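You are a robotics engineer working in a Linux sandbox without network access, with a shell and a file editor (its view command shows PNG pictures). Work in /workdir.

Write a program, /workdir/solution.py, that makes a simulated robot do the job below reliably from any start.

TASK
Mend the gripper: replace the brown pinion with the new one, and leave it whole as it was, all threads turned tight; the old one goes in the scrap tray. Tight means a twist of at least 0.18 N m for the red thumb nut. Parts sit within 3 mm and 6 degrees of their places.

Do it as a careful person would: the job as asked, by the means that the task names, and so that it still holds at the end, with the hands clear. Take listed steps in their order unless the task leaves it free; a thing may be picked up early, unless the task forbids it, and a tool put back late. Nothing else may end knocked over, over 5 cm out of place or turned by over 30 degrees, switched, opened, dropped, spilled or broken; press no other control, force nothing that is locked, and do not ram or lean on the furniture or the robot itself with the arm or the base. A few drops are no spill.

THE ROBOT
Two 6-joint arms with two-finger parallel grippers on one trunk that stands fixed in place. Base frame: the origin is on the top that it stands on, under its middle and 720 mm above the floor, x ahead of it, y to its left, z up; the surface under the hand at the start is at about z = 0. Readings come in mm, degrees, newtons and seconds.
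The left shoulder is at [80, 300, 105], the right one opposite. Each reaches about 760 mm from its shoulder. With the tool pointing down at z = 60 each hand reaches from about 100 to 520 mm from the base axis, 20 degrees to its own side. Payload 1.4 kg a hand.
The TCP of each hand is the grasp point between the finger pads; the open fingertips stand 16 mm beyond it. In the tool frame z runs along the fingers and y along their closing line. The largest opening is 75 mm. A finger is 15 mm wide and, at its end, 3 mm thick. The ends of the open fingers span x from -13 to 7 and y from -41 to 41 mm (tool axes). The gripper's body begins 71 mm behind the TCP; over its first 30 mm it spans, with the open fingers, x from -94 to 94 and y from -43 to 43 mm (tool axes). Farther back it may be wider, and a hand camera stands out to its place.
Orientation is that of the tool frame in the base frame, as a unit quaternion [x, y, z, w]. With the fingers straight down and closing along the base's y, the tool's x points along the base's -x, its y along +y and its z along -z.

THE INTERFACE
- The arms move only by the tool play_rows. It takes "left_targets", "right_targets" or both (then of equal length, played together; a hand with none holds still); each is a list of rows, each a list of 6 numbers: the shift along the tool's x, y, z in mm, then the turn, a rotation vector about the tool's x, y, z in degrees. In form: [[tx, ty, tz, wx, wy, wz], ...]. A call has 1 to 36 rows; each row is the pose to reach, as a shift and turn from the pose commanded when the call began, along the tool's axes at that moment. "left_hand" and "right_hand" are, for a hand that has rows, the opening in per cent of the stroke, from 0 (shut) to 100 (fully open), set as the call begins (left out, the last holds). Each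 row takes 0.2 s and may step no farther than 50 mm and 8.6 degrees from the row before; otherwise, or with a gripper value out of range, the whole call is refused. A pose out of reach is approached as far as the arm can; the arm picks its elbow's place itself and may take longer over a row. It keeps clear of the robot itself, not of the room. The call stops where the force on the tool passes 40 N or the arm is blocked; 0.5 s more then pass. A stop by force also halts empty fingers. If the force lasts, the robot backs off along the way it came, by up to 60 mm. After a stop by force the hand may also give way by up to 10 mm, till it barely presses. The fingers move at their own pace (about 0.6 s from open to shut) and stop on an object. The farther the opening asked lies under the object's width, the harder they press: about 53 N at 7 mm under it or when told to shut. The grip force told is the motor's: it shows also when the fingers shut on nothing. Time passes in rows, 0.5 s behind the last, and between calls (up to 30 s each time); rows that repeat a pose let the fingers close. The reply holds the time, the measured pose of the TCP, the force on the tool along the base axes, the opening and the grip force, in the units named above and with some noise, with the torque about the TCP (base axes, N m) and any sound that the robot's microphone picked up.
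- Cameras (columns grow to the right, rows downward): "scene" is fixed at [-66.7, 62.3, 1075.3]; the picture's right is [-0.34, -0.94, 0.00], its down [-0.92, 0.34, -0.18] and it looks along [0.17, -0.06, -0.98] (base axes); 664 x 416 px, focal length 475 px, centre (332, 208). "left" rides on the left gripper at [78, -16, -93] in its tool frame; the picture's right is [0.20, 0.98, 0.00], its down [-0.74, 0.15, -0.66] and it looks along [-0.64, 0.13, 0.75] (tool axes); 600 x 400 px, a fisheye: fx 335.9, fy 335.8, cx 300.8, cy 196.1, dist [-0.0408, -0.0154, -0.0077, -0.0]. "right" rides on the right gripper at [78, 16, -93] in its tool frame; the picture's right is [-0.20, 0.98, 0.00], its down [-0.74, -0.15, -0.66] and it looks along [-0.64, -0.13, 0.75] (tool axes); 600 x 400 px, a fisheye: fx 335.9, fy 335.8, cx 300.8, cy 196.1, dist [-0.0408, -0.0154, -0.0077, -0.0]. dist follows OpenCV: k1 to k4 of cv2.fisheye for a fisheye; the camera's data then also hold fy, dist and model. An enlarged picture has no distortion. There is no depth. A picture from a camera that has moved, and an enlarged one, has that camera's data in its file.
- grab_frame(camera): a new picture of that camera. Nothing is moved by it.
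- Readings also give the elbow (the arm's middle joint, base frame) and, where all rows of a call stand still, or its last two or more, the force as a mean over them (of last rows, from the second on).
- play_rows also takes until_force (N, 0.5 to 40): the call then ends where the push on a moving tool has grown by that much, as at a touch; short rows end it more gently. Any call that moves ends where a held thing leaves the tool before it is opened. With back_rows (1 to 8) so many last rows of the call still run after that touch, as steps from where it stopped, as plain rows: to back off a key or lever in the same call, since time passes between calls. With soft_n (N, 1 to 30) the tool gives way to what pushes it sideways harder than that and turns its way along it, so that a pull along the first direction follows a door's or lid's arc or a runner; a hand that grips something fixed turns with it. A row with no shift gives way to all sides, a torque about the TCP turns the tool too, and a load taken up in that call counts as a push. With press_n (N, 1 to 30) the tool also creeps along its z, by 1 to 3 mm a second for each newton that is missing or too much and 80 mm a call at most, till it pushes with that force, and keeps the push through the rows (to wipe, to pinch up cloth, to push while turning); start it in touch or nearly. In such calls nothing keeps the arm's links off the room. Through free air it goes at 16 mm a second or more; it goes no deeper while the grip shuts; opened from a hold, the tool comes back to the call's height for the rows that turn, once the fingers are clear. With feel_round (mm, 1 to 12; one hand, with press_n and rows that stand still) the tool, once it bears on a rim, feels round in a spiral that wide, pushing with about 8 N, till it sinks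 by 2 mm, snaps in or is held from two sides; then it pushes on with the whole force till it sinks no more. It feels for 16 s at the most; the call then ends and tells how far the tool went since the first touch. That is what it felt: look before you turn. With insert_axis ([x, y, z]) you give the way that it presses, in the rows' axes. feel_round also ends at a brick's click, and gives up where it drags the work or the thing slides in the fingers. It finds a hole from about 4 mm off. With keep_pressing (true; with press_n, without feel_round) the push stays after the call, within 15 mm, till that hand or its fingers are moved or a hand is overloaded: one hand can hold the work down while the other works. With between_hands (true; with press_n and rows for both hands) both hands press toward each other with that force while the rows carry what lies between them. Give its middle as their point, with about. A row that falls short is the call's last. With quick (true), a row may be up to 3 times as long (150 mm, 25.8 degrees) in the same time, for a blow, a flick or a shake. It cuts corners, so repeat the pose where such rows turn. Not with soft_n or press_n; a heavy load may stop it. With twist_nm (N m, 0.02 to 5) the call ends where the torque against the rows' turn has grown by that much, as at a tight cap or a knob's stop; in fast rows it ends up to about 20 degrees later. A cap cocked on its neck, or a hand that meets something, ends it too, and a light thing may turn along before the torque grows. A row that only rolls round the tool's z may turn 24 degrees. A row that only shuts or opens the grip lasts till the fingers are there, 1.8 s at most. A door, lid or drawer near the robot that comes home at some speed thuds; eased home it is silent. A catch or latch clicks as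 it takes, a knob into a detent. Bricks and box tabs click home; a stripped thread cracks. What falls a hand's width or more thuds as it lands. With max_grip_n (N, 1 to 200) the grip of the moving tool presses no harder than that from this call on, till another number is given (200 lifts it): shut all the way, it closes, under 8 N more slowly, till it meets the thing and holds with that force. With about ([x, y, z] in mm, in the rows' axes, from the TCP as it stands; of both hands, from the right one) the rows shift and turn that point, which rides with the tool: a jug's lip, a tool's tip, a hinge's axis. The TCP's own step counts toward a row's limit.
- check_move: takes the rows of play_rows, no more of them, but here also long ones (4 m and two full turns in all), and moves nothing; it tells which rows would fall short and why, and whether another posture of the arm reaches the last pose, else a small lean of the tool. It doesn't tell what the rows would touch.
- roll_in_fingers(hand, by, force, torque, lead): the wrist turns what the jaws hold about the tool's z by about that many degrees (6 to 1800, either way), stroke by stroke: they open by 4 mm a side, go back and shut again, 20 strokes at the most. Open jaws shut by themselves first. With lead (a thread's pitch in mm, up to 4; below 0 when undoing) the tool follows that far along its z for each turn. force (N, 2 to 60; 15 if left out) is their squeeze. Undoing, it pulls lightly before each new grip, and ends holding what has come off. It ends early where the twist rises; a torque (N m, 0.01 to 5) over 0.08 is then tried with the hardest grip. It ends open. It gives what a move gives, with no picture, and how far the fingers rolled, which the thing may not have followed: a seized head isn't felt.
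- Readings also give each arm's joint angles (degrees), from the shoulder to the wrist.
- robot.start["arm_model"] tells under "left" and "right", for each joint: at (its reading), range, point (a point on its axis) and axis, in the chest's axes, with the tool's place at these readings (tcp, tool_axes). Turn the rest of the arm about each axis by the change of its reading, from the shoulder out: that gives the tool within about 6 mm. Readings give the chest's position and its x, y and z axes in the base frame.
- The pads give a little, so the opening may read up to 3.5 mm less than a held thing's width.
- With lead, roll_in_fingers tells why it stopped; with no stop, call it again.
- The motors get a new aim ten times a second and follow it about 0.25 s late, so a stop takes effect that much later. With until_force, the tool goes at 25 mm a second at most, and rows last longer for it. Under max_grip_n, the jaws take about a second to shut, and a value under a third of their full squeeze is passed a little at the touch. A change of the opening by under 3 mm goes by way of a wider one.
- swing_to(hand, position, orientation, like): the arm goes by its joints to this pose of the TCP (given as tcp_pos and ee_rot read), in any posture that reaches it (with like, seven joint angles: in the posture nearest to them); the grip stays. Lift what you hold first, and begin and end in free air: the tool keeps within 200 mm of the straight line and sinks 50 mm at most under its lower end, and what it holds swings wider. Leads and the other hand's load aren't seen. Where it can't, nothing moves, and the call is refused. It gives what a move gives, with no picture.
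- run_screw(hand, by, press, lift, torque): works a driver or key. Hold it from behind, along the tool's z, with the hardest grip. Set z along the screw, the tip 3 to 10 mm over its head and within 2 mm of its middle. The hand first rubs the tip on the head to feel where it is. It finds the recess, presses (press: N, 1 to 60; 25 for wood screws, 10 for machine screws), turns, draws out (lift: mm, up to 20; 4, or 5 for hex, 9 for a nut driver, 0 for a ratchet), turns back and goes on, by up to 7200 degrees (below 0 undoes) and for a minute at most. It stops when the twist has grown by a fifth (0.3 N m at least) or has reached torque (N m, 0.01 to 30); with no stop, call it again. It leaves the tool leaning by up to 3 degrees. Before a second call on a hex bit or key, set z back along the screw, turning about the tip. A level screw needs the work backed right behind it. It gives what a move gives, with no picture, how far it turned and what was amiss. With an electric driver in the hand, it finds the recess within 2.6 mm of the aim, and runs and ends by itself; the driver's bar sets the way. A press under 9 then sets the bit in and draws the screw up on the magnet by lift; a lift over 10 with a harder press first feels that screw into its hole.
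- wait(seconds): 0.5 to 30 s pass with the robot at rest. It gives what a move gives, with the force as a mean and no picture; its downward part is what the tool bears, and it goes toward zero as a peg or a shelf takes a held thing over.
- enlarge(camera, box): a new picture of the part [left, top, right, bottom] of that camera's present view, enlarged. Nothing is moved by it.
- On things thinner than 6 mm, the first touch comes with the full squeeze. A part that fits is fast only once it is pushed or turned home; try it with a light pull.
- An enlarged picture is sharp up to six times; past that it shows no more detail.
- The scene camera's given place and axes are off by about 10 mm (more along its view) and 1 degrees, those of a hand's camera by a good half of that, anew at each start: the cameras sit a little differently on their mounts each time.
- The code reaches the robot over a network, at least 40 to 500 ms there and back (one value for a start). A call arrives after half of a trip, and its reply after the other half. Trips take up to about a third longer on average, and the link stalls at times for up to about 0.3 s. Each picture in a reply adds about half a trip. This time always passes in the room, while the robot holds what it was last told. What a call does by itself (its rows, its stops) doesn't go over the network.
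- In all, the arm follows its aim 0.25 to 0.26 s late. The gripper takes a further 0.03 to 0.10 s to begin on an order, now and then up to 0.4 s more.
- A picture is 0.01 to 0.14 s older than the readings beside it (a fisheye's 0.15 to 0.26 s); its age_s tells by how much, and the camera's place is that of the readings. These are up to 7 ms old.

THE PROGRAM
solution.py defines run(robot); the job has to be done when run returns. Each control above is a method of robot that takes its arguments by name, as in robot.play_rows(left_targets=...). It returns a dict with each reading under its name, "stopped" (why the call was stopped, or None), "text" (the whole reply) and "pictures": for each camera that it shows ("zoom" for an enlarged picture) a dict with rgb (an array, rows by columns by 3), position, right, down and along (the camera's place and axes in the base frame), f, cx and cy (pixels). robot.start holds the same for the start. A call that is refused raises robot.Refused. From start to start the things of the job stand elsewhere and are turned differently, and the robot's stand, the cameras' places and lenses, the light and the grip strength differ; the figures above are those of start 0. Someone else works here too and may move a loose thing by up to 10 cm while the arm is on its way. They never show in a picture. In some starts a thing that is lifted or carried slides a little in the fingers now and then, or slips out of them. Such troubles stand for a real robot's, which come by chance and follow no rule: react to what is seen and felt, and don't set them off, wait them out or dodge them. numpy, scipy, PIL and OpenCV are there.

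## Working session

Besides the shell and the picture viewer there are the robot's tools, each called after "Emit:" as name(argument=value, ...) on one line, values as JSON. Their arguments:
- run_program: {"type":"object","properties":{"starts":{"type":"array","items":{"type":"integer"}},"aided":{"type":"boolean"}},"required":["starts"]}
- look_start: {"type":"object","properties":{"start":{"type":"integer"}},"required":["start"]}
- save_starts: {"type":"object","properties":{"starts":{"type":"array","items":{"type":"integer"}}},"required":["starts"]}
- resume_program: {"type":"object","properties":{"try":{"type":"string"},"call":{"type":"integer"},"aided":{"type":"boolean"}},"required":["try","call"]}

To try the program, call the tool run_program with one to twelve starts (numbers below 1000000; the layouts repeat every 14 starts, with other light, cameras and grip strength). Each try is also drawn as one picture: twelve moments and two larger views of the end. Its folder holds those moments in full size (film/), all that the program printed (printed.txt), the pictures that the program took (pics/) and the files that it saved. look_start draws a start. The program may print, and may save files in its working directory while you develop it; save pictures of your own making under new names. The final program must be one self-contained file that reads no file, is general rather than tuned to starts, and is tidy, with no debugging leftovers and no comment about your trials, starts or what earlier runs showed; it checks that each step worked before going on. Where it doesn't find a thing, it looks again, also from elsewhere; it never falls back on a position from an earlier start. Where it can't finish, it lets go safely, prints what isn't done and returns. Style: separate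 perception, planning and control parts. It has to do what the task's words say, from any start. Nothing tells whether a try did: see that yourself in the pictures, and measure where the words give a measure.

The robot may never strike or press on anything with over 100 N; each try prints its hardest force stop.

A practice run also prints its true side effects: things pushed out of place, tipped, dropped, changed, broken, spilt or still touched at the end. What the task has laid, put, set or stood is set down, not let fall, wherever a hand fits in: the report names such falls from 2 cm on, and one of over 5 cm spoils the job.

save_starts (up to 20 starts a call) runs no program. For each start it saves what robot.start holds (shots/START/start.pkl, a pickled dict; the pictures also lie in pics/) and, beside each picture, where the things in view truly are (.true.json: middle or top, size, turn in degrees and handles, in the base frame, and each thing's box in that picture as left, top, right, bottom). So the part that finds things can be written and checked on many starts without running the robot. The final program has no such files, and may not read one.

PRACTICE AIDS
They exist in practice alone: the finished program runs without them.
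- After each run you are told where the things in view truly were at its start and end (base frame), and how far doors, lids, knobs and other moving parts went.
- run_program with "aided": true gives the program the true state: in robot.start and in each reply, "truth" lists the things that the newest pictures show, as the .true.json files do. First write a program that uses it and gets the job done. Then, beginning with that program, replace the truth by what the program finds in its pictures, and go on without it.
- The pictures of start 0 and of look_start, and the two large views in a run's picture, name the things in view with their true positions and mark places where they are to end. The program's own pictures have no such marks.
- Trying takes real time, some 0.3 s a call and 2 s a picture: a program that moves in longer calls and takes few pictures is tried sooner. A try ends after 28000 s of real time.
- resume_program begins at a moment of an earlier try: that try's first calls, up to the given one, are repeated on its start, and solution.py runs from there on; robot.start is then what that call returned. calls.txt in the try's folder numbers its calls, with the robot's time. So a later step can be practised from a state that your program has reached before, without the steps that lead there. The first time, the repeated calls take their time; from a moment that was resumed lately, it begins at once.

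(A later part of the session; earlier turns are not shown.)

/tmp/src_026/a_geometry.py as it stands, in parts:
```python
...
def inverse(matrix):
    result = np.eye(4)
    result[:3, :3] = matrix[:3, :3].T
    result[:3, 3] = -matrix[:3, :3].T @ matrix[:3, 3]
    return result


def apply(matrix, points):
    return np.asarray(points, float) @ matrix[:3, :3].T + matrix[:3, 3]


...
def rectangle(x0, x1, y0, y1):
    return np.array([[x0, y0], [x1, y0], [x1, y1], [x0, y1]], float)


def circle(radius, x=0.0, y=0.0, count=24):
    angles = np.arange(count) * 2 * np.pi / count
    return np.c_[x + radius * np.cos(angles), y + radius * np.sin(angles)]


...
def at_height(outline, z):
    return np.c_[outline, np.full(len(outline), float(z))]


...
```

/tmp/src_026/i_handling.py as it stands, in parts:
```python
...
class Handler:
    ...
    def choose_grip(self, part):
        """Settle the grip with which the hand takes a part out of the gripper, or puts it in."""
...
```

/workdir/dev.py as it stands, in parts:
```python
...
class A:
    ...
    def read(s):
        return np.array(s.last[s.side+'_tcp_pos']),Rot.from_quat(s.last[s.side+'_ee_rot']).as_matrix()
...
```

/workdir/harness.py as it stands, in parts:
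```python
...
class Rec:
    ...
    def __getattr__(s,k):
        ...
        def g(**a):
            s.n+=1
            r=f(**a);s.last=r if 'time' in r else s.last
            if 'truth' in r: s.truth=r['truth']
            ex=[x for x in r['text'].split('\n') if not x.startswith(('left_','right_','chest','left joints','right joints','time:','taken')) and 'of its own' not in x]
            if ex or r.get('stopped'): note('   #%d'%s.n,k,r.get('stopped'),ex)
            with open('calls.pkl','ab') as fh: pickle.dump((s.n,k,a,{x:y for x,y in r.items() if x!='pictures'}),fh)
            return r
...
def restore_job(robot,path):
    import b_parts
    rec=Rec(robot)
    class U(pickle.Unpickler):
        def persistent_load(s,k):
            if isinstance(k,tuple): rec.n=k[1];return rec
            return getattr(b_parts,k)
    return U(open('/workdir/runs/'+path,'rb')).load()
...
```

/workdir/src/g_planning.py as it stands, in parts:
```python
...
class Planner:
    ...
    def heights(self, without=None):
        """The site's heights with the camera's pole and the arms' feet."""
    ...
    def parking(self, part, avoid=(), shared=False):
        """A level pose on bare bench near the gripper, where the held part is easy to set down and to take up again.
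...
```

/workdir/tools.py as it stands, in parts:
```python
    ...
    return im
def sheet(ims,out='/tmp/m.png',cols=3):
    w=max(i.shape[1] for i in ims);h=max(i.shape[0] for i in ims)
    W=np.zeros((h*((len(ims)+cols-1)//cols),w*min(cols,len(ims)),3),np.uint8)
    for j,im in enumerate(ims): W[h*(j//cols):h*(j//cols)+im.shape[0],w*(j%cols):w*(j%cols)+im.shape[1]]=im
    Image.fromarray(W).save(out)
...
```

```bash
cd /workdir && for s in 28 29 30 31 32 33 34 35; do echo "--- $s"; grep -h '!!\|DROP\|found\|Traceback\|#[0-9]* play_rows' runs/026_start$s/log.txt | cut -d'|' -f1,2 | cut -c1-170; done
```

```text
--- 28
   DROP ('thumb nut', 'out') (0.9, 0, 0, -30) [ 206.32 -115.42  131.17]
!! setback take out the thumb nut | practice drop 
   found thumb nut [198.97 -63.98   7.14] tilt 76 off seat [-62.35 137.43 -45.41  71.75 -25.79   4.15] body 198,-206,31 y-2; pini 49,-535,5 y100; jaw 186,-194,52 y-3; jaw
!! setback pick up the thumb nut, which lies astray | the fingers shut to 0 mm on the thumb nut 
   found thumb nut [202.31 -57.51   7.13] tilt 76 off seat [-59.22 143.99 -45.4   40.54 -64.68  16.04] body 198,-206,31 y-2; pini 49,-535,5 y100; jaw 186,-194,52 y-3; jaw
   DROP ('jaw', 'out') (0.9, 5, 0, 35) [ 259.05 -112.42  127.69]
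!! setback take out the jaw | practice drop 
   found jaw [171.89 -39.23  -0.18] tilt 0 off seat [ -28.26  160.11  -27.96    0.26    0.07 -153.9 ] body 196,-205,31 y-2; pini 49,-535,5 y100; jaw 189,-50,24 y-155; jaw
!! setback take the brown pinion to the tray | the tray's floor isn't where it should be 
!! setback take the brown pinion to the tray | the tray's floor isn't where it should be 
!! setback take the brown pinion to the tray | the tray's floor isn't where it should be 
!! setback take the brown pinion to the tray | the tray's floor isn't where it should be 
   DROP ('new pinion', 'in') (1, 0, 0, 0) [ 196.78 -201.4   105.54]
!! setback put in the new pinion | practice drop 
   found new pinion [ 196.07 -199.79   28.76] tilt 0 off seat [-0.47  0.04  0.75  0.02 -0.07 -0.18] body 196,-205,31 y-2; pini 196,-205,33 y-92; jaw 189,-50,24 y-155; jaw
   #621 play_rows stopped in row 4 (right hand): the held thing left the tool; the commanded pose is now the measured one ['stopped in row 4 (right hand): the held thing 
!! setback put in the cover | the arm stopped (stopped in row 4 (right hand): the held thing left the tool; the commanded pose is now the measured one) 
   found cover [ 200.44 -203.09   61.33] tilt 0 off seat [ 3.96 -1.74 16.2  -0.07  0.23 -2.92] body 196,-205,31 y-2; pini 196,-205,33 y-95; jaw 186,-193,52 y-1; jaw 208,-
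--- 29
   DROP ('cover', 'out') (0.3, 0, 0, 0) [242.27 162.18 114.85]
!! setback take out the cover | practice drop 
   found cover [231.53 119.88   0.37] tilt 0 off seat [ 98.37  47.41 -44.69   0.24  -0.18 -68.35] body 297,208,31 y-157; pini 205,67,5 y-46; jaw 312,202,52 y-157; jaw 282
   DROP ('brown pinion', 'out') (0.15, 0, 0, -20) [297.4  237.12  96.28]
!! setback take the brown pinion to the tray | practice drop 
   found brown pinion [304.81 259.32  -0.51] tilt 0 off seat [-23.08 -54.78 -28.62   0.03  -0.05  -3.48] body 297,208,31 y-158; pini 205,67,5 y-46; jaw 365,356,24 y-82; j
!! setback take the brown pinion to the tray | the brown pinion doesn't sit right in the fingers 
   #562 play_rows stopped in row 2 (left hand): the force on the tool passed its limit at 40 N (the readings are from after the stop); the commanded pose is now the measu
!! setback put in the cover | the arm stopped (stopped in row 2 (left hand): the force on the tool passed its limit at 40 N (the readings are from after the stop); the co
   #563 play_rows None ['stops so far: 1, the hardest at 40 N']
   #564 play_rows None ['stops so far: 1, the hardest at 40 N']
   #566 play_rows None ['stops so far: 1, the hardest at 40 N']
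   #569 play_rows None ['stops so far: 1, the hardest at 40 N']
   found cover [224.96 115.8   -0.25] tilt 0 off seat [114.98  48.24 -45.33   0.39   0.01 -73.07] body 297,220,31 y-151; pini 297,220,33 y-64; jaw 313,216,52 y-150; jaw 2
   #573 play_rows None ['stops so far: 1, the hardest at 40 N']
   #575 play_rows None ['stops so far: 1, the hardest at 40 N']
   #576 play_rows None ['stops so far: 1, the hardest at 40 N']
   #577 play_rows None ['stops so far: 1, the hardest at 40 N']
   #578 play_rows None ['stops so far: 1, the hardest at 40 N']
   #579 play_rows None ['stops so far: 1, the hardest at 40 N']
   #582 play_rows None ['stops so far: 1, the hardest at 40 N']
   #583 play_rows None ['stops so far: 1, the hardest at 40 N']
   #586 play_rows None ['stops so far: 1, the hardest at 40 N']
   #587 play_rows None ['stops so far: 1, the hardest at 40 N']
   #589 play_rows None ['stops so far: 1, the hardest at 40 N']
   #590 play_rows None ['stops so far: 1, the hardest at 40 N']
   #591 play_rows None ['stops so far: 1, the hardest at 40 N']
   #592 play_rows None ['stops so far: 1, the hardest at 40 N']
   #593 play_rows None ['stops so far: 1, the hardest at 40 N']
   #594 play_rows None ['stops so far: 1, the hardest at 40 N']
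   #595 play_rows None ['stops so far: 1, the hardest at 40 N']
   #596 play_rows None ['stops so far: 1, the hardest at 40 N']
   #598 play_rows None ['stops so far: 1, the hardest at 40 N']
   #599 play_rows None ['stops so far: 1, the hardest at 40 N']
   #600 play_rows None ['stops so far: 1, the hardest at 40 N']
   #601 play_rows None ['stops so far: 1, the hardest at 40 N']
   #602 play_rows None ['stops so far: 1, the hardest at 40 N']
   #603 play_rows None ['stops so far: 1, the hardest at 40 N']
   #604 play_rows None ['stops so far: 1, the hardest at 40 N']
   #605 play_rows None ['stops so far: 1, the hardest at 40 N']
   #606 play_rows None ['stops so far: 1, the hardest at 40 N']
   #607 play_rows None ['stops so far: 1, the hardest at 40 N']
   #608 play_rows None ['stops so far: 1, the hardest at 40 N']
   #609 play_rows None ['stops so far: 1, the hardest at 40 N']
   #610 play_rows None ['stops so far: 1, the hardest at 40 N']
   #611 play_rows None ['stops so far: 1, the hardest at 40 N']
   #612 play_rows None ['stops so far: 1, the hardest at 40 N']
   #616 play_rows None ['stops so far: 1, the hardest at 40 N']
   #617 play_rows None ['stops so far: 1, the hardest at 40 N']
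   #618 play_rows None ['stops so far: 1, the hardest at 40 N']
   #619 play_rows None ['stops so far: 1, the hardest at 40 N']
   #621 play_rows None ['stops so far: 1, the hardest at 40 N']
   #622 play_rows None ['stops so far: 1, the hardest at 40 N']
   #623 play_rows None ['stops so far: 1, the hardest at 40 N']
   #624 play_rows None ['stops so far: 1, the hardest at 40 N']
   #625 play_rows None ['stops so far: 1, the hardest at 40 N']
   #626 play_rows None ['stops so far: 1, the hardest at 40 N']
   #627 play_rows None ['stops so far: 1, the hardest at 40 N']
   #628 play_rows None ['stops so far: 1, the hardest at 40 N']
   #629 play_rows None ['stops so far: 1, the hardest at 40 N']
   #633 play_rows None ['stops so far: 1, the hardest at 40 N']
   #634 play_rows None ['stops so far: 1, the hardest at 40 N']
   #636 play_rows None ['stops so far: 1, the hardest at 40 N']
   DROP ('thumb nut', 'in') (0.5, 0, 25, 0) [252.21 142.91 110.61]
   #637 play_rows None ['stops so far: 1, the hardest at 40 N']
   #638 play_rows None ['stops so far: 1, the hardest at 40 N']
!! setback put in the thumb nut | practice drop 
   #639 play_rows None ['stops so far: 1, the hardest at 40 N']
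   #640 play_rows None ['stops so far: 1, the hardest at 40 N']
   #641 play_rows None ['stops so far: 1, the hardest at 40 N']
   #642 play_rows None ['stops so far: 1, the hardest at 40 N']
   #643 play_rows None ['stops so far: 1, the hardest at 40 N']
   #644 play_rows None ['stops so far: 1, the hardest at 40 N']
   #646 play_rows None ['stops so far: 1, the hardest at 40 N']
   #649 play_rows None ['stops so far: 1, the hardest at 40 N']
   found thumb nut [249.31 135.51   0.39] tilt 0 off seat [142.88  42.13 -52.09  -0.01   0.01   2.18] body 297,220,31 y-151; pini 297,220,33 y-64; jaw 313,216,52 y-150; j
   #653 play_rows None ['stops so far: 1, the hardest at 40 N']
   #654 play_rows None ['stops so far: 1, the hardest at 40 N']
   #656 play_rows None ['stops so far: 1, the hardest at 40 N']
   #657 play_rows None ['stops so far: 1, the hardest at 40 N']
   #658 play_rows None ['stops so far: 1, the hardest at 40 N']
   #659 play_rows None ['stops so far: 1, the hardest at 40 N']
   #663 play_rows None ['stops so far: 1, the hardest at 40 N']
   #664 play_rows None ['stops so far: 1, the hardest at 40 N']
   #665 play_rows None ['stops so far: 1, the hardest at 40 N']
   #666 play_rows None ['stops so far: 1, the hardest at 40 N']
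   #669 play_rows None ['stops so far: 1, the hardest at 40 N']
   #670 play_rows None ['stops so far: 1, the hardest at 40 N']
   #671 play_rows None ['stops so far: 1, the hardest at 40 N']
   #673 play_rows None ['stops so far: 1, the hardest at 40 N']
   #674 play_rows None ['stops so far: 1, the hardest at 40 N']
   #675 play_rows None ['stops so far: 1, the hardest at 40 N']
   #676 play_rows None ['stops so far: 1, the hardest at 40 N']
   #677 play_rows None ['stops so far: 1, the hardest at 40 N']
   #678 play_rows None ['stops so far: 1, the hardest at 40 N']
   #680 play_rows None ['stops so far: 1, the hardest at 40 N']
   #681 play_rows None ['stops so far: 1, the hardest at 40 N']
   #682 play_rows None ['stops so far: 1, the hardest at 40 N']
   #683 play_rows None ['stops so far: 1, the hardest at 40 N']
   #684 play_rows None ['stops so far: 1, the hardest at 40 N']
   #685 play_rows None ['stops so far: 1, the hardest at 40 N']
   #686 play_rows None ['stops so far: 1, the hardest at 40 N']
   #687 play_rows None ['stops so far: 1, the hardest at 40 N']
   #692 play_rows None ['stops so far: 1, the hardest at 40 N']
   #693 play_rows None ['stops so far: 1, the hardest at 40 N']
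   #694 play_rows None ['stops so far: 1, the hardest at 40 N']
   #695 play_rows None ['stops so far: 1, the hardest at 40 N']
   #696 play_rows None ['stops so far: 1, the hardest at 40 N']
   #697 play_rows None ['stops so far: 1, the hardest at 40 N']
   #698 play_rows None ['stops so far: 1, the hardest at 40 N']
   #699 play_rows None ['stops so far: 1, the hardest at 40 N']
   #700 play_rows None ['stops so far: 1, the hardest at 40 N']
   #701 play_rows None ['stops so far: 1, the hardest at 40 N']
   #702 play_rows None ['stops so far: 1, the hardest at 40 N']
   #703 play_rows None ['stops so far: 1, the hardest at 40 N']
   #704 play_rows None ['stops so far: 1, the hardest at 40 N']
   #706 play_rows None ['stops so far: 1, the hardest at 40 N']
   #707 play_rows None ['stops so far: 1, the hardest at 40 N']
   #708 play_rows None ['stops so far: 1, the hardest at 40 N']
   #709 play_rows None ['stops so far: 1, the hardest at 40 N']
   #710 play_rows None ['stops so far: 1, the hardest at 40 N']
   #711 play_rows None ['stops so far: 1, the hardest at 40 N']
   #712 play_rows None ['stops so far: 1, the hardest at 40 N']
   #713 play_rows None ['stops so far: 1, the hardest at 40 N']
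   #714 play_rows None ['stops so far: 1, the hardest at 40 N']
   #715 play_rows None ['stops so far: 1, the hardest at 40 N']
   #716 play_rows None ['stops so far: 1, the hardest at 40 N']
   #717 play_rows None ['stops so far: 1, the hardest at 40 N']
   #718 play_rows None ['stops so far: 1, the hardest at 40 N']
   #719 play_rows None ['stops so far: 1, the hardest at 40 N']
   #720 play_rows None ['stops so far: 1, the hardest at 40 N']
   #721 play_rows None ['stops so far: 1, the hardest at 40 N']
   #722 play_rows None ['stops so far: 1, the hardest at 40 N']
   #724 play_rows None ['stops so far: 1, the hardest at 40 N']
   #725 play_rows None ['stops so far: 1, the hardest at 40 N']
   #726 play_rows None ['stops so far: 1, the hardest at 40 N']
   #727 play_rows None ['stops so far: 1, the hardest at 40 N']
   #728 play_rows None ['stops so far: 1, the hardest at 40 N']
   #729 play_rows None ['stops so far: 1, the hardest at 40 N']
   #730 play_rows None ['stops so far: 1, the hardest at 40 N']
   #731 play_rows None ['stops so far: 1, the hardest at 40 N']
   #732 play_rows None ['stops so far: 1, the hardest at 40 N']
   #733 play_rows None ['stops so far: 1, the hardest at 40 N']
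   #734 play_rows None ['stops so far: 1, the hardest at 40 N']
   #735 play_rows None ['stops so far: 1, the hardest at 40 N']
   #736 play_rows None ['stops so far: 1, the hardest at 40 N']
   #738 play_rows None ['stops so far: 1, the hardest at 40 N']
   #739 play_rows None ['stops so far: 1, the hardest at 40 N']
   #740 play_rows None ['stops so far: 1, the hardest at 40 N']
   #741 play_rows None ['stops so far: 1, the hardest at 40 N']
   #742 play_rows None ['stops so far: 1, the hardest at 40 N']
   #743 play_rows None ['stops so far: 1, the hardest at 40 N']
   #744 play_rows None ['stops so far: 1, the hardest at 40 N']
   #745 play_rows None ['stops so far: 1, the hardest at 40 N']
   #746 play_rows None ['stops so far: 1, the hardest at 40 N']
   #747 play_rows None ['stops so far: 1, the hardest at 40 N']
   #748 play_rows None ['stops so far: 1, the hardest at 40 N']
   #749 play_rows None ['stops so far: 1, the hardest at 40 N']
   #750 play_rows None ['stops so far: 1, the hardest at 40 N']
   #751 play_rows None ['stops so far: 1, the hardest at 40 N']
   #752 play_rows None ['stops so far: 1, the hardest at 40 N']
   #753 play_rows None ['stops so far: 1, the hardest at 40 N']
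   #754 play_rows None ['stops so far: 1, the hardest at 40 N']
   #755 play_rows None ['stops so far: 1, the hardest at 40 N']
   #756 play_rows None ['stops so far: 1, the hardest at 40 N']
   #757 play_rows None ['stops so far: 1, the hardest at 40 N']
   #758 play_rows None ['stops so far: 1, the hardest at 40 N']
   #759 play_rows None ['stops so far: 1, the hardest at 40 N']
   #761 play_rows None ['stops so far: 1, the hardest at 40 N']
   #762 play_rows None ['stops so far: 1, the hardest at 40 N']
   #763 play_rows None ['stops so far: 1, the hardest at 40 N']
   #764 play_rows None ['stops so far: 1, the hardest at 40 N']
   #765 play_rows None ['stops so far: 1, the hardest at 40 N']
   #766 play_rows None ['stops so far: 1, the hardest at 40 N']
   #767 play_rows None ['stops so far: 1, the hardest at 40 N']
   #768 play_rows None ['stops so far: 1, the hardest at 40 N']
   #769 play_rows None ['stops so far: 1, the hardest at 40 N']
   #770 play_rows None ['stops so far: 1, the hardest at 40 N']
   #771 play_rows None ['stops so far: 1, the hardest at 40 N']
   #772 play_rows None ['stops so far: 1, the hardest at 40 N']
   #773 play_rows None ['stops so far: 1, the hardest at 40 N']
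   #774 play_rows None ['stops so far: 1, the hardest at 40 N']
   #775 play_rows None ['stops so far: 1, the hardest at 40 N']
   #776 play_rows None ['stops so far: 1, the hardest at 40 N']
   #777 play_rows None ['stops so far: 1, the hardest at 40 N']
   #778 play_rows None ['stops so far: 1, the hardest at 40 N']
   #779 play_rows None ['stops so far: 1, the hardest at 40 N']
   #780 play_rows None ['stops so far: 1, the hardest at 40 N']
   #781 play_rows None ['stops so far: 1, the hardest at 40 N']
   #782 play_rows None ['stops so far: 1, the hardest at 40 N']
   #783 play_rows None ['stops so far: 1, the hardest at 40 N']
   #784 play_rows None ['stops so far: 1, the hardest at 40 N']
   #785 play_rows None ['stops so far: 1, the hardest at 40 N']
< truncated lines 214-396 >
...'stops so far: 1, the hardest at 40 N']
   #1004 play_rows None ['stops so far: 1, the hardest at 40 N']
   #1008 play_rows None ['stops so far: 1, the hardest at 40 N']
   #1009 play_rows None ['stops so far: 1, the hardest at 40 N']
   #1010 play_rows None ['stops so far: 1, the hardest at 40 N']
   #1011 play_rows None ['stops so far: 1, the hardest at 40 N']
   #1014 play_rows None ['stops so far: 1, the hardest at 40 N']
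   #1015 play_rows None ['stops so far: 1, the hardest at 40 N']
   #1016 play_rows None ['stops so far: 1, the hardest at 40 N']
   #1018 play_rows None ['stops so far: 1, the hardest at 40 N']
   #1019 play_rows None ['stops so far: 1, the hardest at 40 N']
   #1020 play_rows None ['stops so far: 1, the hardest at 40 N']
   #1021 play_rows None ['stops so far: 1, the hardest at 40 N']
   #1022 play_rows None ['stops so far: 1, the hardest at 40 N']
   #1023 play_rows None ['stops so far: 1, the hardest at 40 N']
   #1025 play_rows None ['stops so far: 1, the hardest at 40 N']
   #1026 play_rows None ['stops so far: 1, the hardest at 40 N']
   #1027 play_rows None ['stops so far: 1, the hardest at 40 N']
   #1028 play_rows None ['stops so far: 1, the hardest at 40 N']
   #1033 play_rows None ['stops so far: 1, the hardest at 40 N']
   #1034 play_rows None ['stops so far: 1, the hardest at 40 N']
   #1035 play_rows None ['stops so far: 1, the hardest at 40 N']
   #1036 play_rows None ['stops so far: 1, the hardest at 40 N']
   #1037 play_rows None ['stops so far: 1, the hardest at 40 N']
   #1038 play_rows None ['stops so far: 1, the hardest at 40 N']
   #1039 play_rows None ['stops so far: 1, the hardest at 40 N']
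   #1040 play_rows None ['stops so far: 1, the hardest at 40 N']
   #1041 play_rows None ['stops so far: 1, the hardest at 40 N']
   #1042 play_rows None ['stops so far: 1, the hardest at 40 N']
   #1043 play_rows None ['stops so far: 1, the hardest at 40 N']
   #1045 play_rows None ['stops so far: 1, the hardest at 40 N']
   #1046 play_rows None ['stops so far: 1, the hardest at 40 N']
   #1047 play_rows None ['stops so far: 1, the hardest at 40 N']
   #1048 play_rows None ['stops so far: 1, the hardest at 40 N']
   #1049 play_rows None ['stops so far: 1, the hardest at 40 N']
   #1050 play_rows None ['stops so far: 1, the hardest at 40 N']
   #1051 play_rows None ['stops so far: 1, the hardest at 40 N']
   #1052 play_rows None ['stops so far: 1, the hardest at 40 N']
   #1053 play_rows None ['stops so far: 1, the hardest at 40 N']
   #1054 play_rows None ['stops so far: 1, the hardest at 40 N']
   #1055 play_rows None ['stops so far: 1, the hardest at 40 N']
   #1056 play_rows None ['stops so far: 1, the hardest at 40 N']
   #1058 play_rows None ['stops so far: 1, the hardest at 40 N']
   #1059 play_rows None ['stops so far: 1, the hardest at 40 N']
   #1060 play_rows None ['stops so far: 1, the hardest at 40 N']
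   #1061 play_rows None ['stops so far: 1, the hardest at 40 N']
   #1062 play_rows None ['stops so far: 1, the hardest at 40 N']
   #1063 play_rows None ['stops so far: 1, the hardest at 40 N']
   #1064 play_rows None ['stops so far: 1, the hardest at 40 N']
   #1065 play_rows None ['stops so far: 1, the hardest at 40 N']
   #1066 play_rows None ['stops so far: 1, the hardest at 40 N']
   #1067 play_rows None ['stops so far: 1, the hardest at 40 N']
   #1068 play_rows None ['stops so far: 1, the hardest at 40 N']
   #1069 play_rows None ['stops so far: 1, the hardest at 40 N']
   #1071 play_rows None ['stops so far: 1, the hardest at 40 N']
   #1072 play_rows None ['stops so far: 1, the hardest at 40 N']
   #1073 play_rows None ['stops so far: 1, the hardest at 40 N']
   #1074 play_rows None ['stops so far: 1, the hardest at 40 N']
   #1075 play_rows None ['stops so far: 1, the hardest at 40 N']
   #1076 play_rows None ['stops so far: 1, the hardest at 40 N']
   #1077 play_rows None ['stops so far: 1, the hardest at 40 N']
   #1078 play_rows None ['stops so far: 1, the hardest at 40 N']
   #1079 play_rows None ['stops so far: 1, the hardest at 40 N']
   #1080 play_rows None ['stops so far: 1, the hardest at 40 N']
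   #1081 play_rows None ['stops so far: 1, the hardest at 40 N']
   #1082 play_rows None ['stops so far: 1, the hardest at 40 N']
   #1083 play_rows None ['stops so far: 1, the hardest at 40 N']
   #1084 play_rows None ['stops so far: 1, the hardest at 40 N']
   #1085 play_rows None ['stops so far: 1, the hardest at 40 N']
   #1086 play_rows None ['stops so far: 1, the hardest at 40 N']
   #1087 play_rows None ['stops so far: 1, the hardest at 40 N']
   #1088 play_rows None ['stops so far: 1, the hardest at 40 N']
   #1089 play_rows None ['stops so far: 1, the hardest at 40 N']
   #1090 play_rows None ['stops so far: 1, the hardest at 40 N']
   #1091 play_rows None ['stops so far: 1, the hardest at 40 N']
   #1092 play_rows None ['stops so far: 1, the hardest at 40 N']
   #1094 play_rows None ['stops so far: 1, the hardest at 40 N']
   #1095 play_rows None ['stops so far: 1, the hardest at 40 N']
   #1096 play_rows None ['stops so far: 1, the hardest at 40 N']
   #1097 play_rows None ['stops so far: 1, the hardest at 40 N']
   #1098 play_rows None ['stops so far: 1, the hardest at 40 N']
   #1099 play_rows None ['stops so far: 1, the hardest at 40 N']
   #1100 play_rows None ['stops so far: 1, the hardest at 40 N']
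   #1101 play_rows None ['stops so far: 1, the hardest at 40 N']
   #1102 play_rows None ['stops so far: 1, the hardest at 40 N']
   #1103 play_rows None ['stops so far: 1, the hardest at 40 N']
   #1104 play_rows None ['stops so far: 1, the hardest at 40 N']
   #1105 play_rows None ['stops so far: 1, the hardest at 40 N']
   #1106 play_rows None ['stops so far: 1, the hardest at 40 N']
   #1107 play_rows None ['stops so far: 1, the hardest at 40 N']
   #1108 play_rows None ['stops so far: 1, the hardest at 40 N']
   #1109 play_rows None ['stops so far: 1, the hardest at 40 N']
   #1110 play_rows None ['stops so far: 1, the hardest at 40 N']
   #1111 play_rows None ['stops so far: 1, the hardest at 40 N']
   #1112 play_rows None ['stops so far: 1, the hardest at 40 N']
   #1113 play_rows None ['stops so far: 1, the hardest at 40 N']
   #1114 play_rows None ['stops so far: 1, the hardest at 40 N']
   #1115 play_rows None ['stops so far: 1, the hardest at 40 N']
   #1116 play_rows None ['stops so far: 1, the hardest at 40 N']
   #1117 play_rows None ['stops so far: 1, the hardest at 40 N']
   #1118 play_rows None ['stops so far: 1, the hardest at 40 N']
   #1119 play_rows None ['stops so far: 1, the hardest at 40 N']
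   #1120 play_rows None ['stops so far: 1, the hardest at 40 N']
   #1121 play_rows None ['stops so far: 1, the hardest at 40 N']
   #1123 play_rows None ['stops so far: 1, the hardest at 40 N']
   #1126 play_rows None ['stops so far: 1, the hardest at 40 N']
--- 30
   DROP ('jaw', 'out') (0.8, 10, 30, 0) [ -27.07 -487.53  149.02]
   #272 play_rows None ['heard: thud']
   #273 play_rows None ['heard: thud']
!! setback take out the jaw | practice drop 
!! setback take out the jaw | the jaw is nowhere to be seen 
!! setback take out the jaw | the jaw is nowhere to be seen 
!! setback take out the jaw | the jaw is nowhere to be seen 
!! setback take out the jaw | the jaw is nowhere to be seen 
!! setback take out the jaw | the jaw is nowhere to be seen 
!! setback take out the jaw | the jaw is nowhere to be seen 
!! setback take out the jaw | the jaw is nowhere to be seen 
!! setback take out the jaw | the jaw is nowhere to be seen 
!! setback take out the jaw | the jaw is nowhere to be seen 
!! setback take out the jaw | the jaw is nowhere to be seen 
!! setback take out the jaw | the jaw is nowhere to be seen 
Traceback (most recent call last):
--- 31
   DROP ('thumb nut', 'out') (0.1, 0, 0, 0) [ 255.03 -397.48  128.13]
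!! setback take out the thumb nut | practice drop 
   found thumb nut [ 341.39 -356.57    7.12] tilt 76 off seat [ 10.8   98.72 -45.88  38.55 -65.44  13.38] body 231,-352,31 y-56; pini 43,-434,5 y-107; jaw 233,-336,52 y-5
   DROP ('jaw', 'in') (1, 0, 0, 0) [ 241.45 -383.35  137.4 ]
!! setback put in the jaw | practice drop 
   found jaw [ 214.67 -349.86   44.05] tilt 5 off seat [ 7.37  2.42 16.2  -4.79  1.14  2.26] body 230,-351,31 y-56; pini 230,-351,33 y34; jaw 344,-451,24 y-122; jaw 220,-
   DROP ('cover', 'in') (0.5, 0, 0, 15) [ 173.86 -493.33   67.42]
!! setback put in the cover | practice drop 
   found cover [ 173.54 -487.04   -0.45] tilt 0 off seat [  83.03 -113.66  -45.85   -0.36   -0.22   -3.66] body 230,-351,31 y-56; pini 230,-351,33 y33; jaw 232,-334,52 y-
--- 32
   DROP ('cover', 'out') (0.05, 0, 0, 0) [ 217.12 -338.04  114.72]
!! setback take out the cover | practice drop 
   found cover [ 209.66 -337.31   67.02] tilt 51 off seat [-8.14 -9.17 21.59 51.83 -3.73 -8.67] body 212,-351,31 y-113; pini 235,-560,5 y-5; jaw 228,-343,52 y-113; jaw 19
   #260 play_rows stopped in row 4 (right hand): the held thing left the tool; the commanded pose is now the measured one ['stopped in row 4 (right hand): the held thing 
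!! setback pick up the cover, which lies astray | the arm stopped (stopped in row 4 (right hand): the held thing left the tool; the commanded pose is now the measured one
   found cover [ 219.86 -339.86   47.07] tilt 55 off seat [ -9.55   1.47   1.75  43.12 -35.86 -20.8 ] body 214,-352,31 y-115; pini 235,-560,5 y-5; jaw 229,-346,52 y-115 t
!! setback pick up the cover, which lies astray | the cover and the fingers don't show clearly 
   found cover [ 169.28 -510.66    0.  ] tilt 0 off seat [167.83  17.77 -45.36   0.62   0.1   -6.3 ] body 214,-352,31 y-115; pini 235,-560,5 y-5; jaw 229,-346,52 y-115 t1
!! setback take out the jaw | the gripper can't be pinned down 
   found jaw [ 238.95 -359.76    9.28] tilt 14 off seat [ -7.61  26.05 -18.72  13.73  -0.47  -0.06] body 214,-352,31 y-115; pini 235,-560,5 y-5; jaw 227,-345,53 y-115 t8;
!! setback pick up the jaw, which lies astray | the jaw is nowhere to be seen 
   found jaw [ 188.58 -355.6     0.04] tilt 0 off seat [ 15.67 -24.22 -27.96  -0.05   0.04  -0.56] body 214,-352,31 y-115; pini 235,-560,5 y-5; jaw 223,-345,53 y-115 t19;
!! setback take out the jaw | the gripper can't be pinned down 
   found jaw [ 215.57 -349.12   29.17] tilt 1 off seat [1.11 2.02 1.17 0.57 0.21 0.38] body 214,-352,31 y-115; pini 235,-560,5 y-5; jaw 223,-345,53 y-115 t19; jaw 199,-35
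!! setback take out the jaw | the gripper can't be pinned down 
   found jaw [ 215.86 -349.71   29.41] tilt 0 off seat [-0.12  2.21  1.41  0.44  0.12 -0.68] body 214,-352,31 y-115; pini 235,-560,5 y-5; jaw 223,-345,53 y-115 t19; jaw 1
!! setback take out the jaw | the gripper can't be pinned down 
   found jaw [ 215.54 -349.04   29.43] tilt 1 off seat [ 0.64  2.28  1.43  0.66  0.24 -0.03] body 214,-352,31 y-115; pini 235,-560,5 y-5; jaw 223,-345,53 y-115 t19; jaw 1
!! setback take out the jaw | the gripper can't be pinned down 
   found jaw [ 215.8  -348.72   29.59] tilt 1 off seat [ 1.12  1.43  1.59  0.5   0.11 -0.47] body 214,-352,31 y-115; pini 235,-560,5 y-5; jaw 223,-345,53 y-115 t19; jaw 1
!! setback take out the jaw | the gripper can't be pinned down 
   found jaw [ 215.98 -349.37   29.84] tilt 0 off seat [ 1.19  2.73  1.84  0.42  0.15 -0.38] body 214,-352,31 y-115; pini 235,-560,5 y-5; jaw 223,-345,53 y-115 t19; jaw 1
!! setback take out the jaw | the gripper can't be pinned down 
   found jaw [ 214.2  -348.77   29.08] tilt 0 off seat [ 0.57  2.63  0.88  0.25  0.15 -0.1 ] body 214,-352,31 y-115; pini 235,-560,5 y-5; jaw 223,-345,53 y-115 t19; jaw 1
Traceback (most recent call last):
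--- 33
   DROP ('thumb nut', 'out') (0.6, 10, 0, -20) [201.6  151.03 139.22]
   #136 play_rows None ['heard: thud']
!! setback take out the thumb nut | practice drop 
   found thumb nut [ 95.91 142.81  31.95] tilt 179 off seat [  68.04 -172.16  -21.01   15.02  178.57    0.11] body 303,193,31 y-113; pini 95,-166,5 y-2; jaw 318,201,52 y-
!! setback pick up the thumb nut, which lies astray | the fingers shut to 0 mm on the thumb nut 
   found thumb nut [ 83.64 135.91  31.96] tilt 179 off seat [  79.13 -180.83  -20.98   -6.57  179.01   -0.17] body 303,193,31 y-113; pini 95,-166,5 y-2; jaw 318,201,52 y-
   DROP ('brown pinion', 'out') (0.6, 0, 30, 0) [256.99 374.06  93.06]
!! setback take the brown pinion to the tray | practice drop 
   found brown pinion [252.46 400.6    0.01] tilt 0 off seat [-173.51 -124.31  -28.34   -0.01    0.05  -38.61] body 303,193,31 y-112; pini 95,-166,5 y-2; jaw 345,332,24 y
   DROP ('jaw', 'in') (0.3, 10, 0, -30) [217.96 211.47  91.75]
!! setback put in the jaw | practice drop 
   found jaw [207.34 222.66  -0.79] tilt 91 off seat [ -8.07  97.67 -28.82  89.63  17.41  -6.02] body 303,193,31 y-112; pini 303,193,33 y-23; jaw 345,332,24 y-86; jaw 233
!! setback pick up the jaw, which lies astray | the fingers shut to 0 mm on the jaw 
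   found jaw [198.92 210.9   -5.94] tilt 90 off seat [-22.04 100.95 -34.13  88.21  18.21 -16.82] body 303,193,31 y-113; pini 303,193,33 y-23; jaw 345,332,24 y-86; jaw 221
--- 34
   #269 play_rows None ["right hand out of reach, approached as far as the arm can: row 5 (row 5: the arm would meet the robot's body; short by 9.0 mm and 6.0 degrees)"]
!! setback take out the cover | the arm stopped (out of reach) 
!! setback take out the cover | a pose was out of reach 
!! setback take out the cover | a pose was out of reach 
!! setback take out the cover | a pose was out of reach 
!! setback take out the cover | a pose was out of reach 
!! setback take out the cover | a pose was out of reach 
!! setback take out the cover | a pose was out of reach 
!! setback take out the cover | a pose was out of reach 
!! setback take out the cover | a pose was out of reach 
!! setback take out the cover | a pose was out of reach 
!! setback take out the cover | a pose was out of reach 
Traceback (most recent call last):
--- 35
   DROP ('cover', 'out') (0.7, 10, 20, 0) [268.91 117.92 123.87]
!! setback take out the cover | practice drop 
   found cover [269.54 107.73   0.02] tilt 0 off seat [-100.53   65.75  -44.55    0.04    0.44   58.13] body 246,227,31 y-59; pini 128,-57,5 y-136; jaw 249,243,52 y-58; j
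   DROP ('jaw', 'in') (0.5, 15, -35, 0) [349.06 265.75 109.38]
!! setback put in the jaw | practice drop 
!! setback put in the jaw | the jaw is nowhere to be seen 
!! setback put in the jaw | the jaw is nowhere to be seen 
!! setback put in the jaw | the jaw is nowhere to be seen 
!! setback put in the jaw | the jaw is nowhere to be seen 
!! setback put in the jaw | the jaw is nowhere to be seen 
!! setback put in the jaw | the jaw is nowhere to be seen 
!! setback put in the jaw | the jaw is nowhere to be seen 
!! setback put in the jaw | the jaw is nowhere to be seen 
!! setback put in the jaw | the jaw is nowhere to be seen 
!! setback put in the jaw | the jaw is nowhere to be seen 
!! setback put in the jaw | the jaw is nowhere to be seen 
Traceback (most recent call last):
```

```bash
cd /workdir && sed -i "s/not x.startswith(('left_',/not x.startswith(('stops so far','left_',/" harness.py && for f in runs/026_*/log.txt; do sed -i "/play_rows None \['stops so far[^,]*, the hardest at [0-9]* N'\]$/d; /None \['stops so far[^,]*, the hardest at [0-9]* N'\]$/d" $f; done
cat > ev.sh <<'E'
#!/bin/bash
# ev.sh PREFIX : events of a batch
for d in runs/$1*; do echo "--- ${d#runs/}"; grep -h '!!\|DROP\|Traceback' $d/log.txt | cut -d'|' -f1,2 | sed 's/(the readings.*//; s/!! setback//' | cut -c1-130 | uniq -c | sed 's/^ *//'; done
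E
chmod +x ev.sh
./ev.sh 026_start39; awk '/^== .*take out the cover/{p=1} p{print; n++} n>22{exit}' runs/026_start38/log.txt | cut -c1-220
```

```text
--- 026_start39
1  take out the cover | the arm stopped (stopped in row 5 (left hand): the force on the tool passed its limit at 40 N 
1  take out the cover | the cover doesn't sit right in the fingers 
1  take out the cover | the arm stopped (out of reach) 
== #210 t383 real667 cpu29 mem188 take out the cover | body 110,-529,31 y-36; pini 26,-690,5 y-105; jaw 106,-513,52 y-36; jaw 113,-546,52 y144; cove 110,-529,53 y-36; nut 29,-595,16 y-76; nut 177,-457,16 y-41; pini 110,-
   #211 check_move None ['every row is in reach']
  #216 close gripper s0.74 n905 [-0.45 -0.65 -0.6   0.61  0.48  0.11]
   merit 0.74 colour 0.75
   surprise 5
  #216 fitted cover s0.77 n458 [-0.03  0.04 -0.01  0.19  0.01 -0.  ]
   close_on [ 0.   -0.14 -0.03 -0.25 -0.01  0.01]
  #228 held cover s0.77 n449 [ 0.16 -0.37  0.17  0.18 -0.02 -0.11]
   #229 check_move None ['every row is in reach']
   parking cover [  95. -610.] yaw 56 cost 422 stance 0 lean 0
  #233 held cover s0.22 n460 [-5.11  0.1   0.84  2.49  0.76  1.11]
  #233 slid cover s0.69 n367 [  6.57   0.07   0.45 -44.66  -0.1  173.82]
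   touch at 23.5 doubt 1.3 [-1.   2.2 21. ]
   #239 check_move None ['every row is in reach']
   parking cover [  20. -475.] yaw 146 cost 418 stance 0 lean 29
  #243 held cover s0.29 n340 [ 3.6  -0.17 -0.27 -1.7   0.25  1.47]
  #243 slid cover s0.77 n424 [-8.7  -0.06  0.52  0.94 31.78 -0.01]
   #246 play_rows stopped in row 2 (right hand): the force on the tool passed its limit at 51 N (the readings are from after the stop); the commanded pose is now the measured one ['stops so far: 1, the hardest at 51 N', 
!! setback take out the cover | the arm stopped (stopped in row 2 (right hand): the force on the tool passed its limit at 51 N (the readings are from after the stop); the commanded pose is now the measured one) | body 10
== #246 t440 real771 cpu40 mem188 take out the cover | body 109,-528,31 y-36 t1; pini 26,-690,5 y-105; jaw 109,-519,57 y-34 t15; jaw 111,-543,53 y144 t1; cove 32,-477,41 y-35 t30; nut 29,-595,16 y-76; nut 177,-457,16 y-4
== #251 t447 real781 cpu40 mem188 take out the cover | body 110,-529,31 y-36; pini 26,-690,5 y-105; jaw 107,-513,52 y-35; jaw 112,-544,52 y144; cove 34,-473,65 y-35 t31; nut 29,-595,16 y-76; nut 177,-457,16 y-41; pini 11
   #252 check_move None ['every row is in reach']
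   parking cover [  95. -610.] yaw 56 cost 422 stance 0 lean 3
```

```bash
cd /workdir && cat calls.py; awk '/^== .*take out the cover/{p=1} p{print; n++} n>18{exit}' runs/026_start39/log.txt | cut -c1-200
```

```text
"calls.py RUN a b : short listing of calls"
from harness import *
side=None
for n,k,a,r in readall(f'runs/{sys.argv[1]}/calls.pkl'):
    if int(sys.argv[2])<=n<=int(sys.argv[3]):
        for s in('left','right'):
            if s+'_targets' in a: side=s
        if 'time' not in r or k!='play_rows': print(n,k);continue
        o={x:(round(y,1) if isinstance(y,float) else y) for x,y in a.items() if 'targets' not in x}
        print(n,'t%.1f'%r['time'],len(a[side+'_targets']),o,np.array(r[side+'_tcp_pos']),'F',np.array(r[side+'_force']),'w',r[side+'_gripper_width'],r[side+'_gripper_force'],r['stopped'] or '', tstr(r.get('truth'),sys.argv[4].split(',')) if len(sys.argv)>4 else '')
== #225 t431 real743 cpu43 mem199 take out the cover | body 202,217,31 y-91; pini 95,134,5 y-104; jaw 213,230,52 y-91; jaw 191,205,52 y89; cove 202,217,53 y-91; nut 289,158,16 y-106; nut 198,83,16 y-1
   #226 check_move None ['every row is in reach']
  #229 close gripper s0.63 n895 [-0.27  0.49 -0.02  0.18  0.32  0.07]
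   merit 0.63 colour 0.76
   surprise 11
  #229 fitted cover s0.85 n444 [-0.31  0.01 -0.08  0.14 -0.23  0.01]
   close_on [-0.16 -0.81  0.1  -0.11  0.18  0.04]
  #240 held cover s0.79 n451 [ 0.03 -0.46 -0.18 -0.37  0.11  0.15]
   #241 check_move None ['every row is in reach']
   parking cover [260. 230.] yaw -159 cost 419 stance 0 lean 0
  #245 held cover s0.29 n438 [-2.41  0.49  1.12 -0.12 -2.07 -3.86]
  #245 slid cover s0.72 n413 [  3.03   0.03   0.82 -21.76  -0.1  178.16]
   #246 play_rows stopped in row 5 (left hand): the force on the tool passed its limit at 40 N (the readings are from after the stop); the commanded pose is now the measured one ['stops so far: 1, the
!! setback take out the cover | the arm stopped (stopped in row 5 (left hand): the force on the tool passed its limit at 40 N (the readings are from after the stop); the commanded pose is now the meas
== #246 t464 real801 cpu49 mem199 take out the cover | body 202,217,31 y-91; pini 95,134,5 y-104; jaw 213,230,52 y-91; jaw 191,205,52 y89; cove 278,231,38 y21 t26; nut 289,158,16 y-106; nut 198,83,16 
== #251 t471 real811 cpu49 mem199 take out the cover | body 202,217,31 y-91; pini 95,134,5 y-104; jaw 213,230,52 y-91; jaw 191,205,52 y89; cove 278,230,64 y21 t26; nut 289,158,16 y-106; nut 198,83,16 
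   #252 check_move None ['every row is in reach']
   parking cover [245. 335.] yaw -170 cost 436 stance 0 lean 14
  #256 held cover s0.19 n438 [ 3.28 -0.64  0.9   0.69  0.25  5.01]
```

```bash
cd /workdir && cat t31.py | head -40; grep -h "parking" runs/026_*/log.txt | awk '{print $2,$3,$4,$5,$6,$7,$8,$9,$10,$11}' | grep -i "cover" | cut -c1-60 | head -40; for s in 28 30 32 34 36 37; do grep -h "parking" runs/026_start$s/log.txt | sed 's/.*cost \([0-9]*\).*/\1/' | tr '\n' ' '; echo; done
```

```text
"offline: grips and parking for tumbled parts"
from harness import *
from k_job import *
R=type('R',(),{'start':{},'Refused':Exception})()
job=restore_job(R,'025_start27/st365.pkl');s=job.site;s.find_leaflet();h=job.main
for p in s.parts: p.width=p.kind.width;p.grip=p.kind.grips[0]
Planner.reachable=lambda *a:True
def lay(part,turn):
    P=pose((150,120,0))@flat(yaw=40)@pose(turn=turn);P[2,3]=-apply(P,part.shape.corners)[:,2].min();return P
for part,turns in ((s.nuts[0],[(0,0,0),(76,0,0),(0,76,0),(0,-76,0),(180,0,0)]),(s.jaws[0],[(0,0,0),(90,0,0),(-110,0,0),(0,-90,0),(0,115,0),(150,0,0)]),(s.cover,[(0,0,0),(37,0,0),(0,25,0)]),(s.new,[(0,0,0),(40,0,0),(88,0,0)])):
    keep=part.pose
    for turn in turns:
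        part.pose=lay(part,turn);t0=time.time();G=h.planner.grips_for(part);t1=time.time()
        c=h.planner.choose([(c,part.pose@g,w+10,(g,w)) for c,g,w in G],35,part);t2=time.time()
        if c is None: print(part.name,turn,len(G),'none');continue
        g,w=c;lean=tilt_of(part.pose@g@DOWN);part.in_hand=inverse(g);part.pose=None;part.width=w;st=h.planner.stance(part)
        try: pl=h.planner.parking(part)[:2,3]
        except Setback as e: pl=e
        print(part.name,turn,len(G),'lean %.0f slant %.0f w%.0f'%(lean,tilt_of(g@DOWN),w),apply(g,(0,0,PAD)),'stance %.0f'%tilt_of(st),pl,'%.1f %.1f %.1fs'%(t1-t0,t2-t1,time.time()-t2));part.in_hand=None
    part.pose=keep
cover [ 65. -115.] yaw 18 cost 253 stance 0
cover [125. 125.] yaw 40 cost 220 stance 0 lean
cover [ 215. -385.] yaw 61 cost 331 stance 0
cover [ 170. -490.] yaw -60 cost 151 stance 0
cover [ 200. -175.] yaw -138 cost 186 stance 0
cover [230. 50.] yaw -16 cost 172 stance 0 lean
cover [200. -40.] yaw -118 cost 363 stance 0 lean
cover [80. 5.] yaw -4 cost 468 stance 0 lean
cover [200. -40.] yaw -118 cost 364 stance 0 lean
cover [155. 5.] yaw -17 cost 381 stance 0 lean
cover [275. 65.] yaw -157 cost 223 stance 0 lean
cover [ 125. -475.] yaw -110 cost 383 stance 0
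cover [ 260. -430.] yaw -73 cost 193 stance 0
cover [ 95. -610.] yaw 56 cost 422 stance 0
cover [ 20. -475.] yaw 146 cost 418 stance 0
cover [ 95. -610.] yaw 56 cost 422 stance 0
cover [ -40. -535.] yaw 67 cost 388 stance 0
cover [ 5. -475.] yaw 112 cost 423 stance 0
cover [ -40. -550.] yaw 68 cost 408 stance 0
cover [260. 230.] yaw -159 cost 419 stance 0 lean
cover [245. 335.] yaw -170 cost 436 stance 0 lean
cover [245. 335.] yaw -170 cost 436 stance 0 lean
cover [125. 5.] yaw 102 cost 451 stance 0 lean
101 119 108 253 139 138 139 
101 123 331 259 
117 141 186 
149 164 363 468 364 381 
102 129 383 115 219 
100 125 193 117 131 311 
```

```bash
cd /workdir && cat > t32.py <<'E'
"offline: map with the cover's parking"
from harness import *
from k_job import *
import glob,re
R=type('R',(),{'start':{},'Refused':Exception})()
Planner.reachable=lambda *a:True
ims=[]
for run in sys.argv[1:]:
    n=[re.match(r'== #(\d+)',l)[1] for l in open(f'runs/{run}/log.txt') if l.startswith('==') and 'take out the cover' in l][0]
    job=restore_job(R,f'{run}/st{n}.pkl');s=job.site;h=job.main;c=s.cover
    g=h.choose_grip(c);c.in_hand=inverse(g);c.fitted=None
    t=time.time();pl=h.planner.parking(c);t=time.time()-t
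    H=h.planner.heights();im=cv2.applyColorMap(np.clip(H*2,0,255).astype(np.uint8),cv2.COLORMAP_VIRIDIS);im[H==0]=(200,200,200)
    im=cv2.resize(im,None,fx=3,fy=3,interpolation=cv2.INTER_NEAREST)
    px=lambda p:((np.asarray(p)[...,:2]-s.ORIGIN)/5*3+1)[...,::-1].astype(np.int32)
    cv2.polylines(im,[px(apply(pl,at_height(rectangle(-69,69,-29,29),0)))],True,(0,0,255),1)
    for r in h.planner.COMFORT: cv2.circle(im,tuple(map(int,px(h.arm.chain.foot))),int(r*.6),(255,0,0),1)
    x,y=px(h.arm.chain.foot);im=im[y-200:y+270,max(x-290,0):x+290][::-1,::-1];im=cv2.resize(im,(400,324));cv2.putText(im,run,(5,15),0,.5,(255,255,255));ims.append(im)
    print(run,pl[:2,3],'%.1fs'%t,open('log.txt').read().split('\n')[-2])
while len(ims)%3: ims.append(ims[0]*0)
cv2.imwrite('/tmp/m.png',np.vstack([np.hstack(ims[i:i+3]) for i in range(0,len(ims),3)]))
E
python t32.py 026_start38 026_start39 026_start34 026_start36 026_start30 026_start28
```

```text
026_start38 [ -25. -535.] 0.3s    parking cover [ -25. -535.] yaw 70 cost 410 stance 0 lean 0
026_start39 [260. 230.] 0.3s    parking cover [260. 230.] yaw -159 cost 419 stance 0 lean 0
026_start34 [200. -40.] 0.4s    parking cover [200. -40.] yaw -118 cost 364 stance 0 lean 0
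026_start36 [ 125. -475.] 0.5s    parking cover [ 125. -475.] yaw -110 cost 382 stance 0 lean 0
026_start30 [ 215. -385.] 0.4s    parking cover [ 215. -385.] yaw 61 cost 331 stance 0 lean 0
026_start28 [  80. -100.] 0.5s    parking cover [  80. -100.] yaw 44 cost 256 stance 0 lean 0
```

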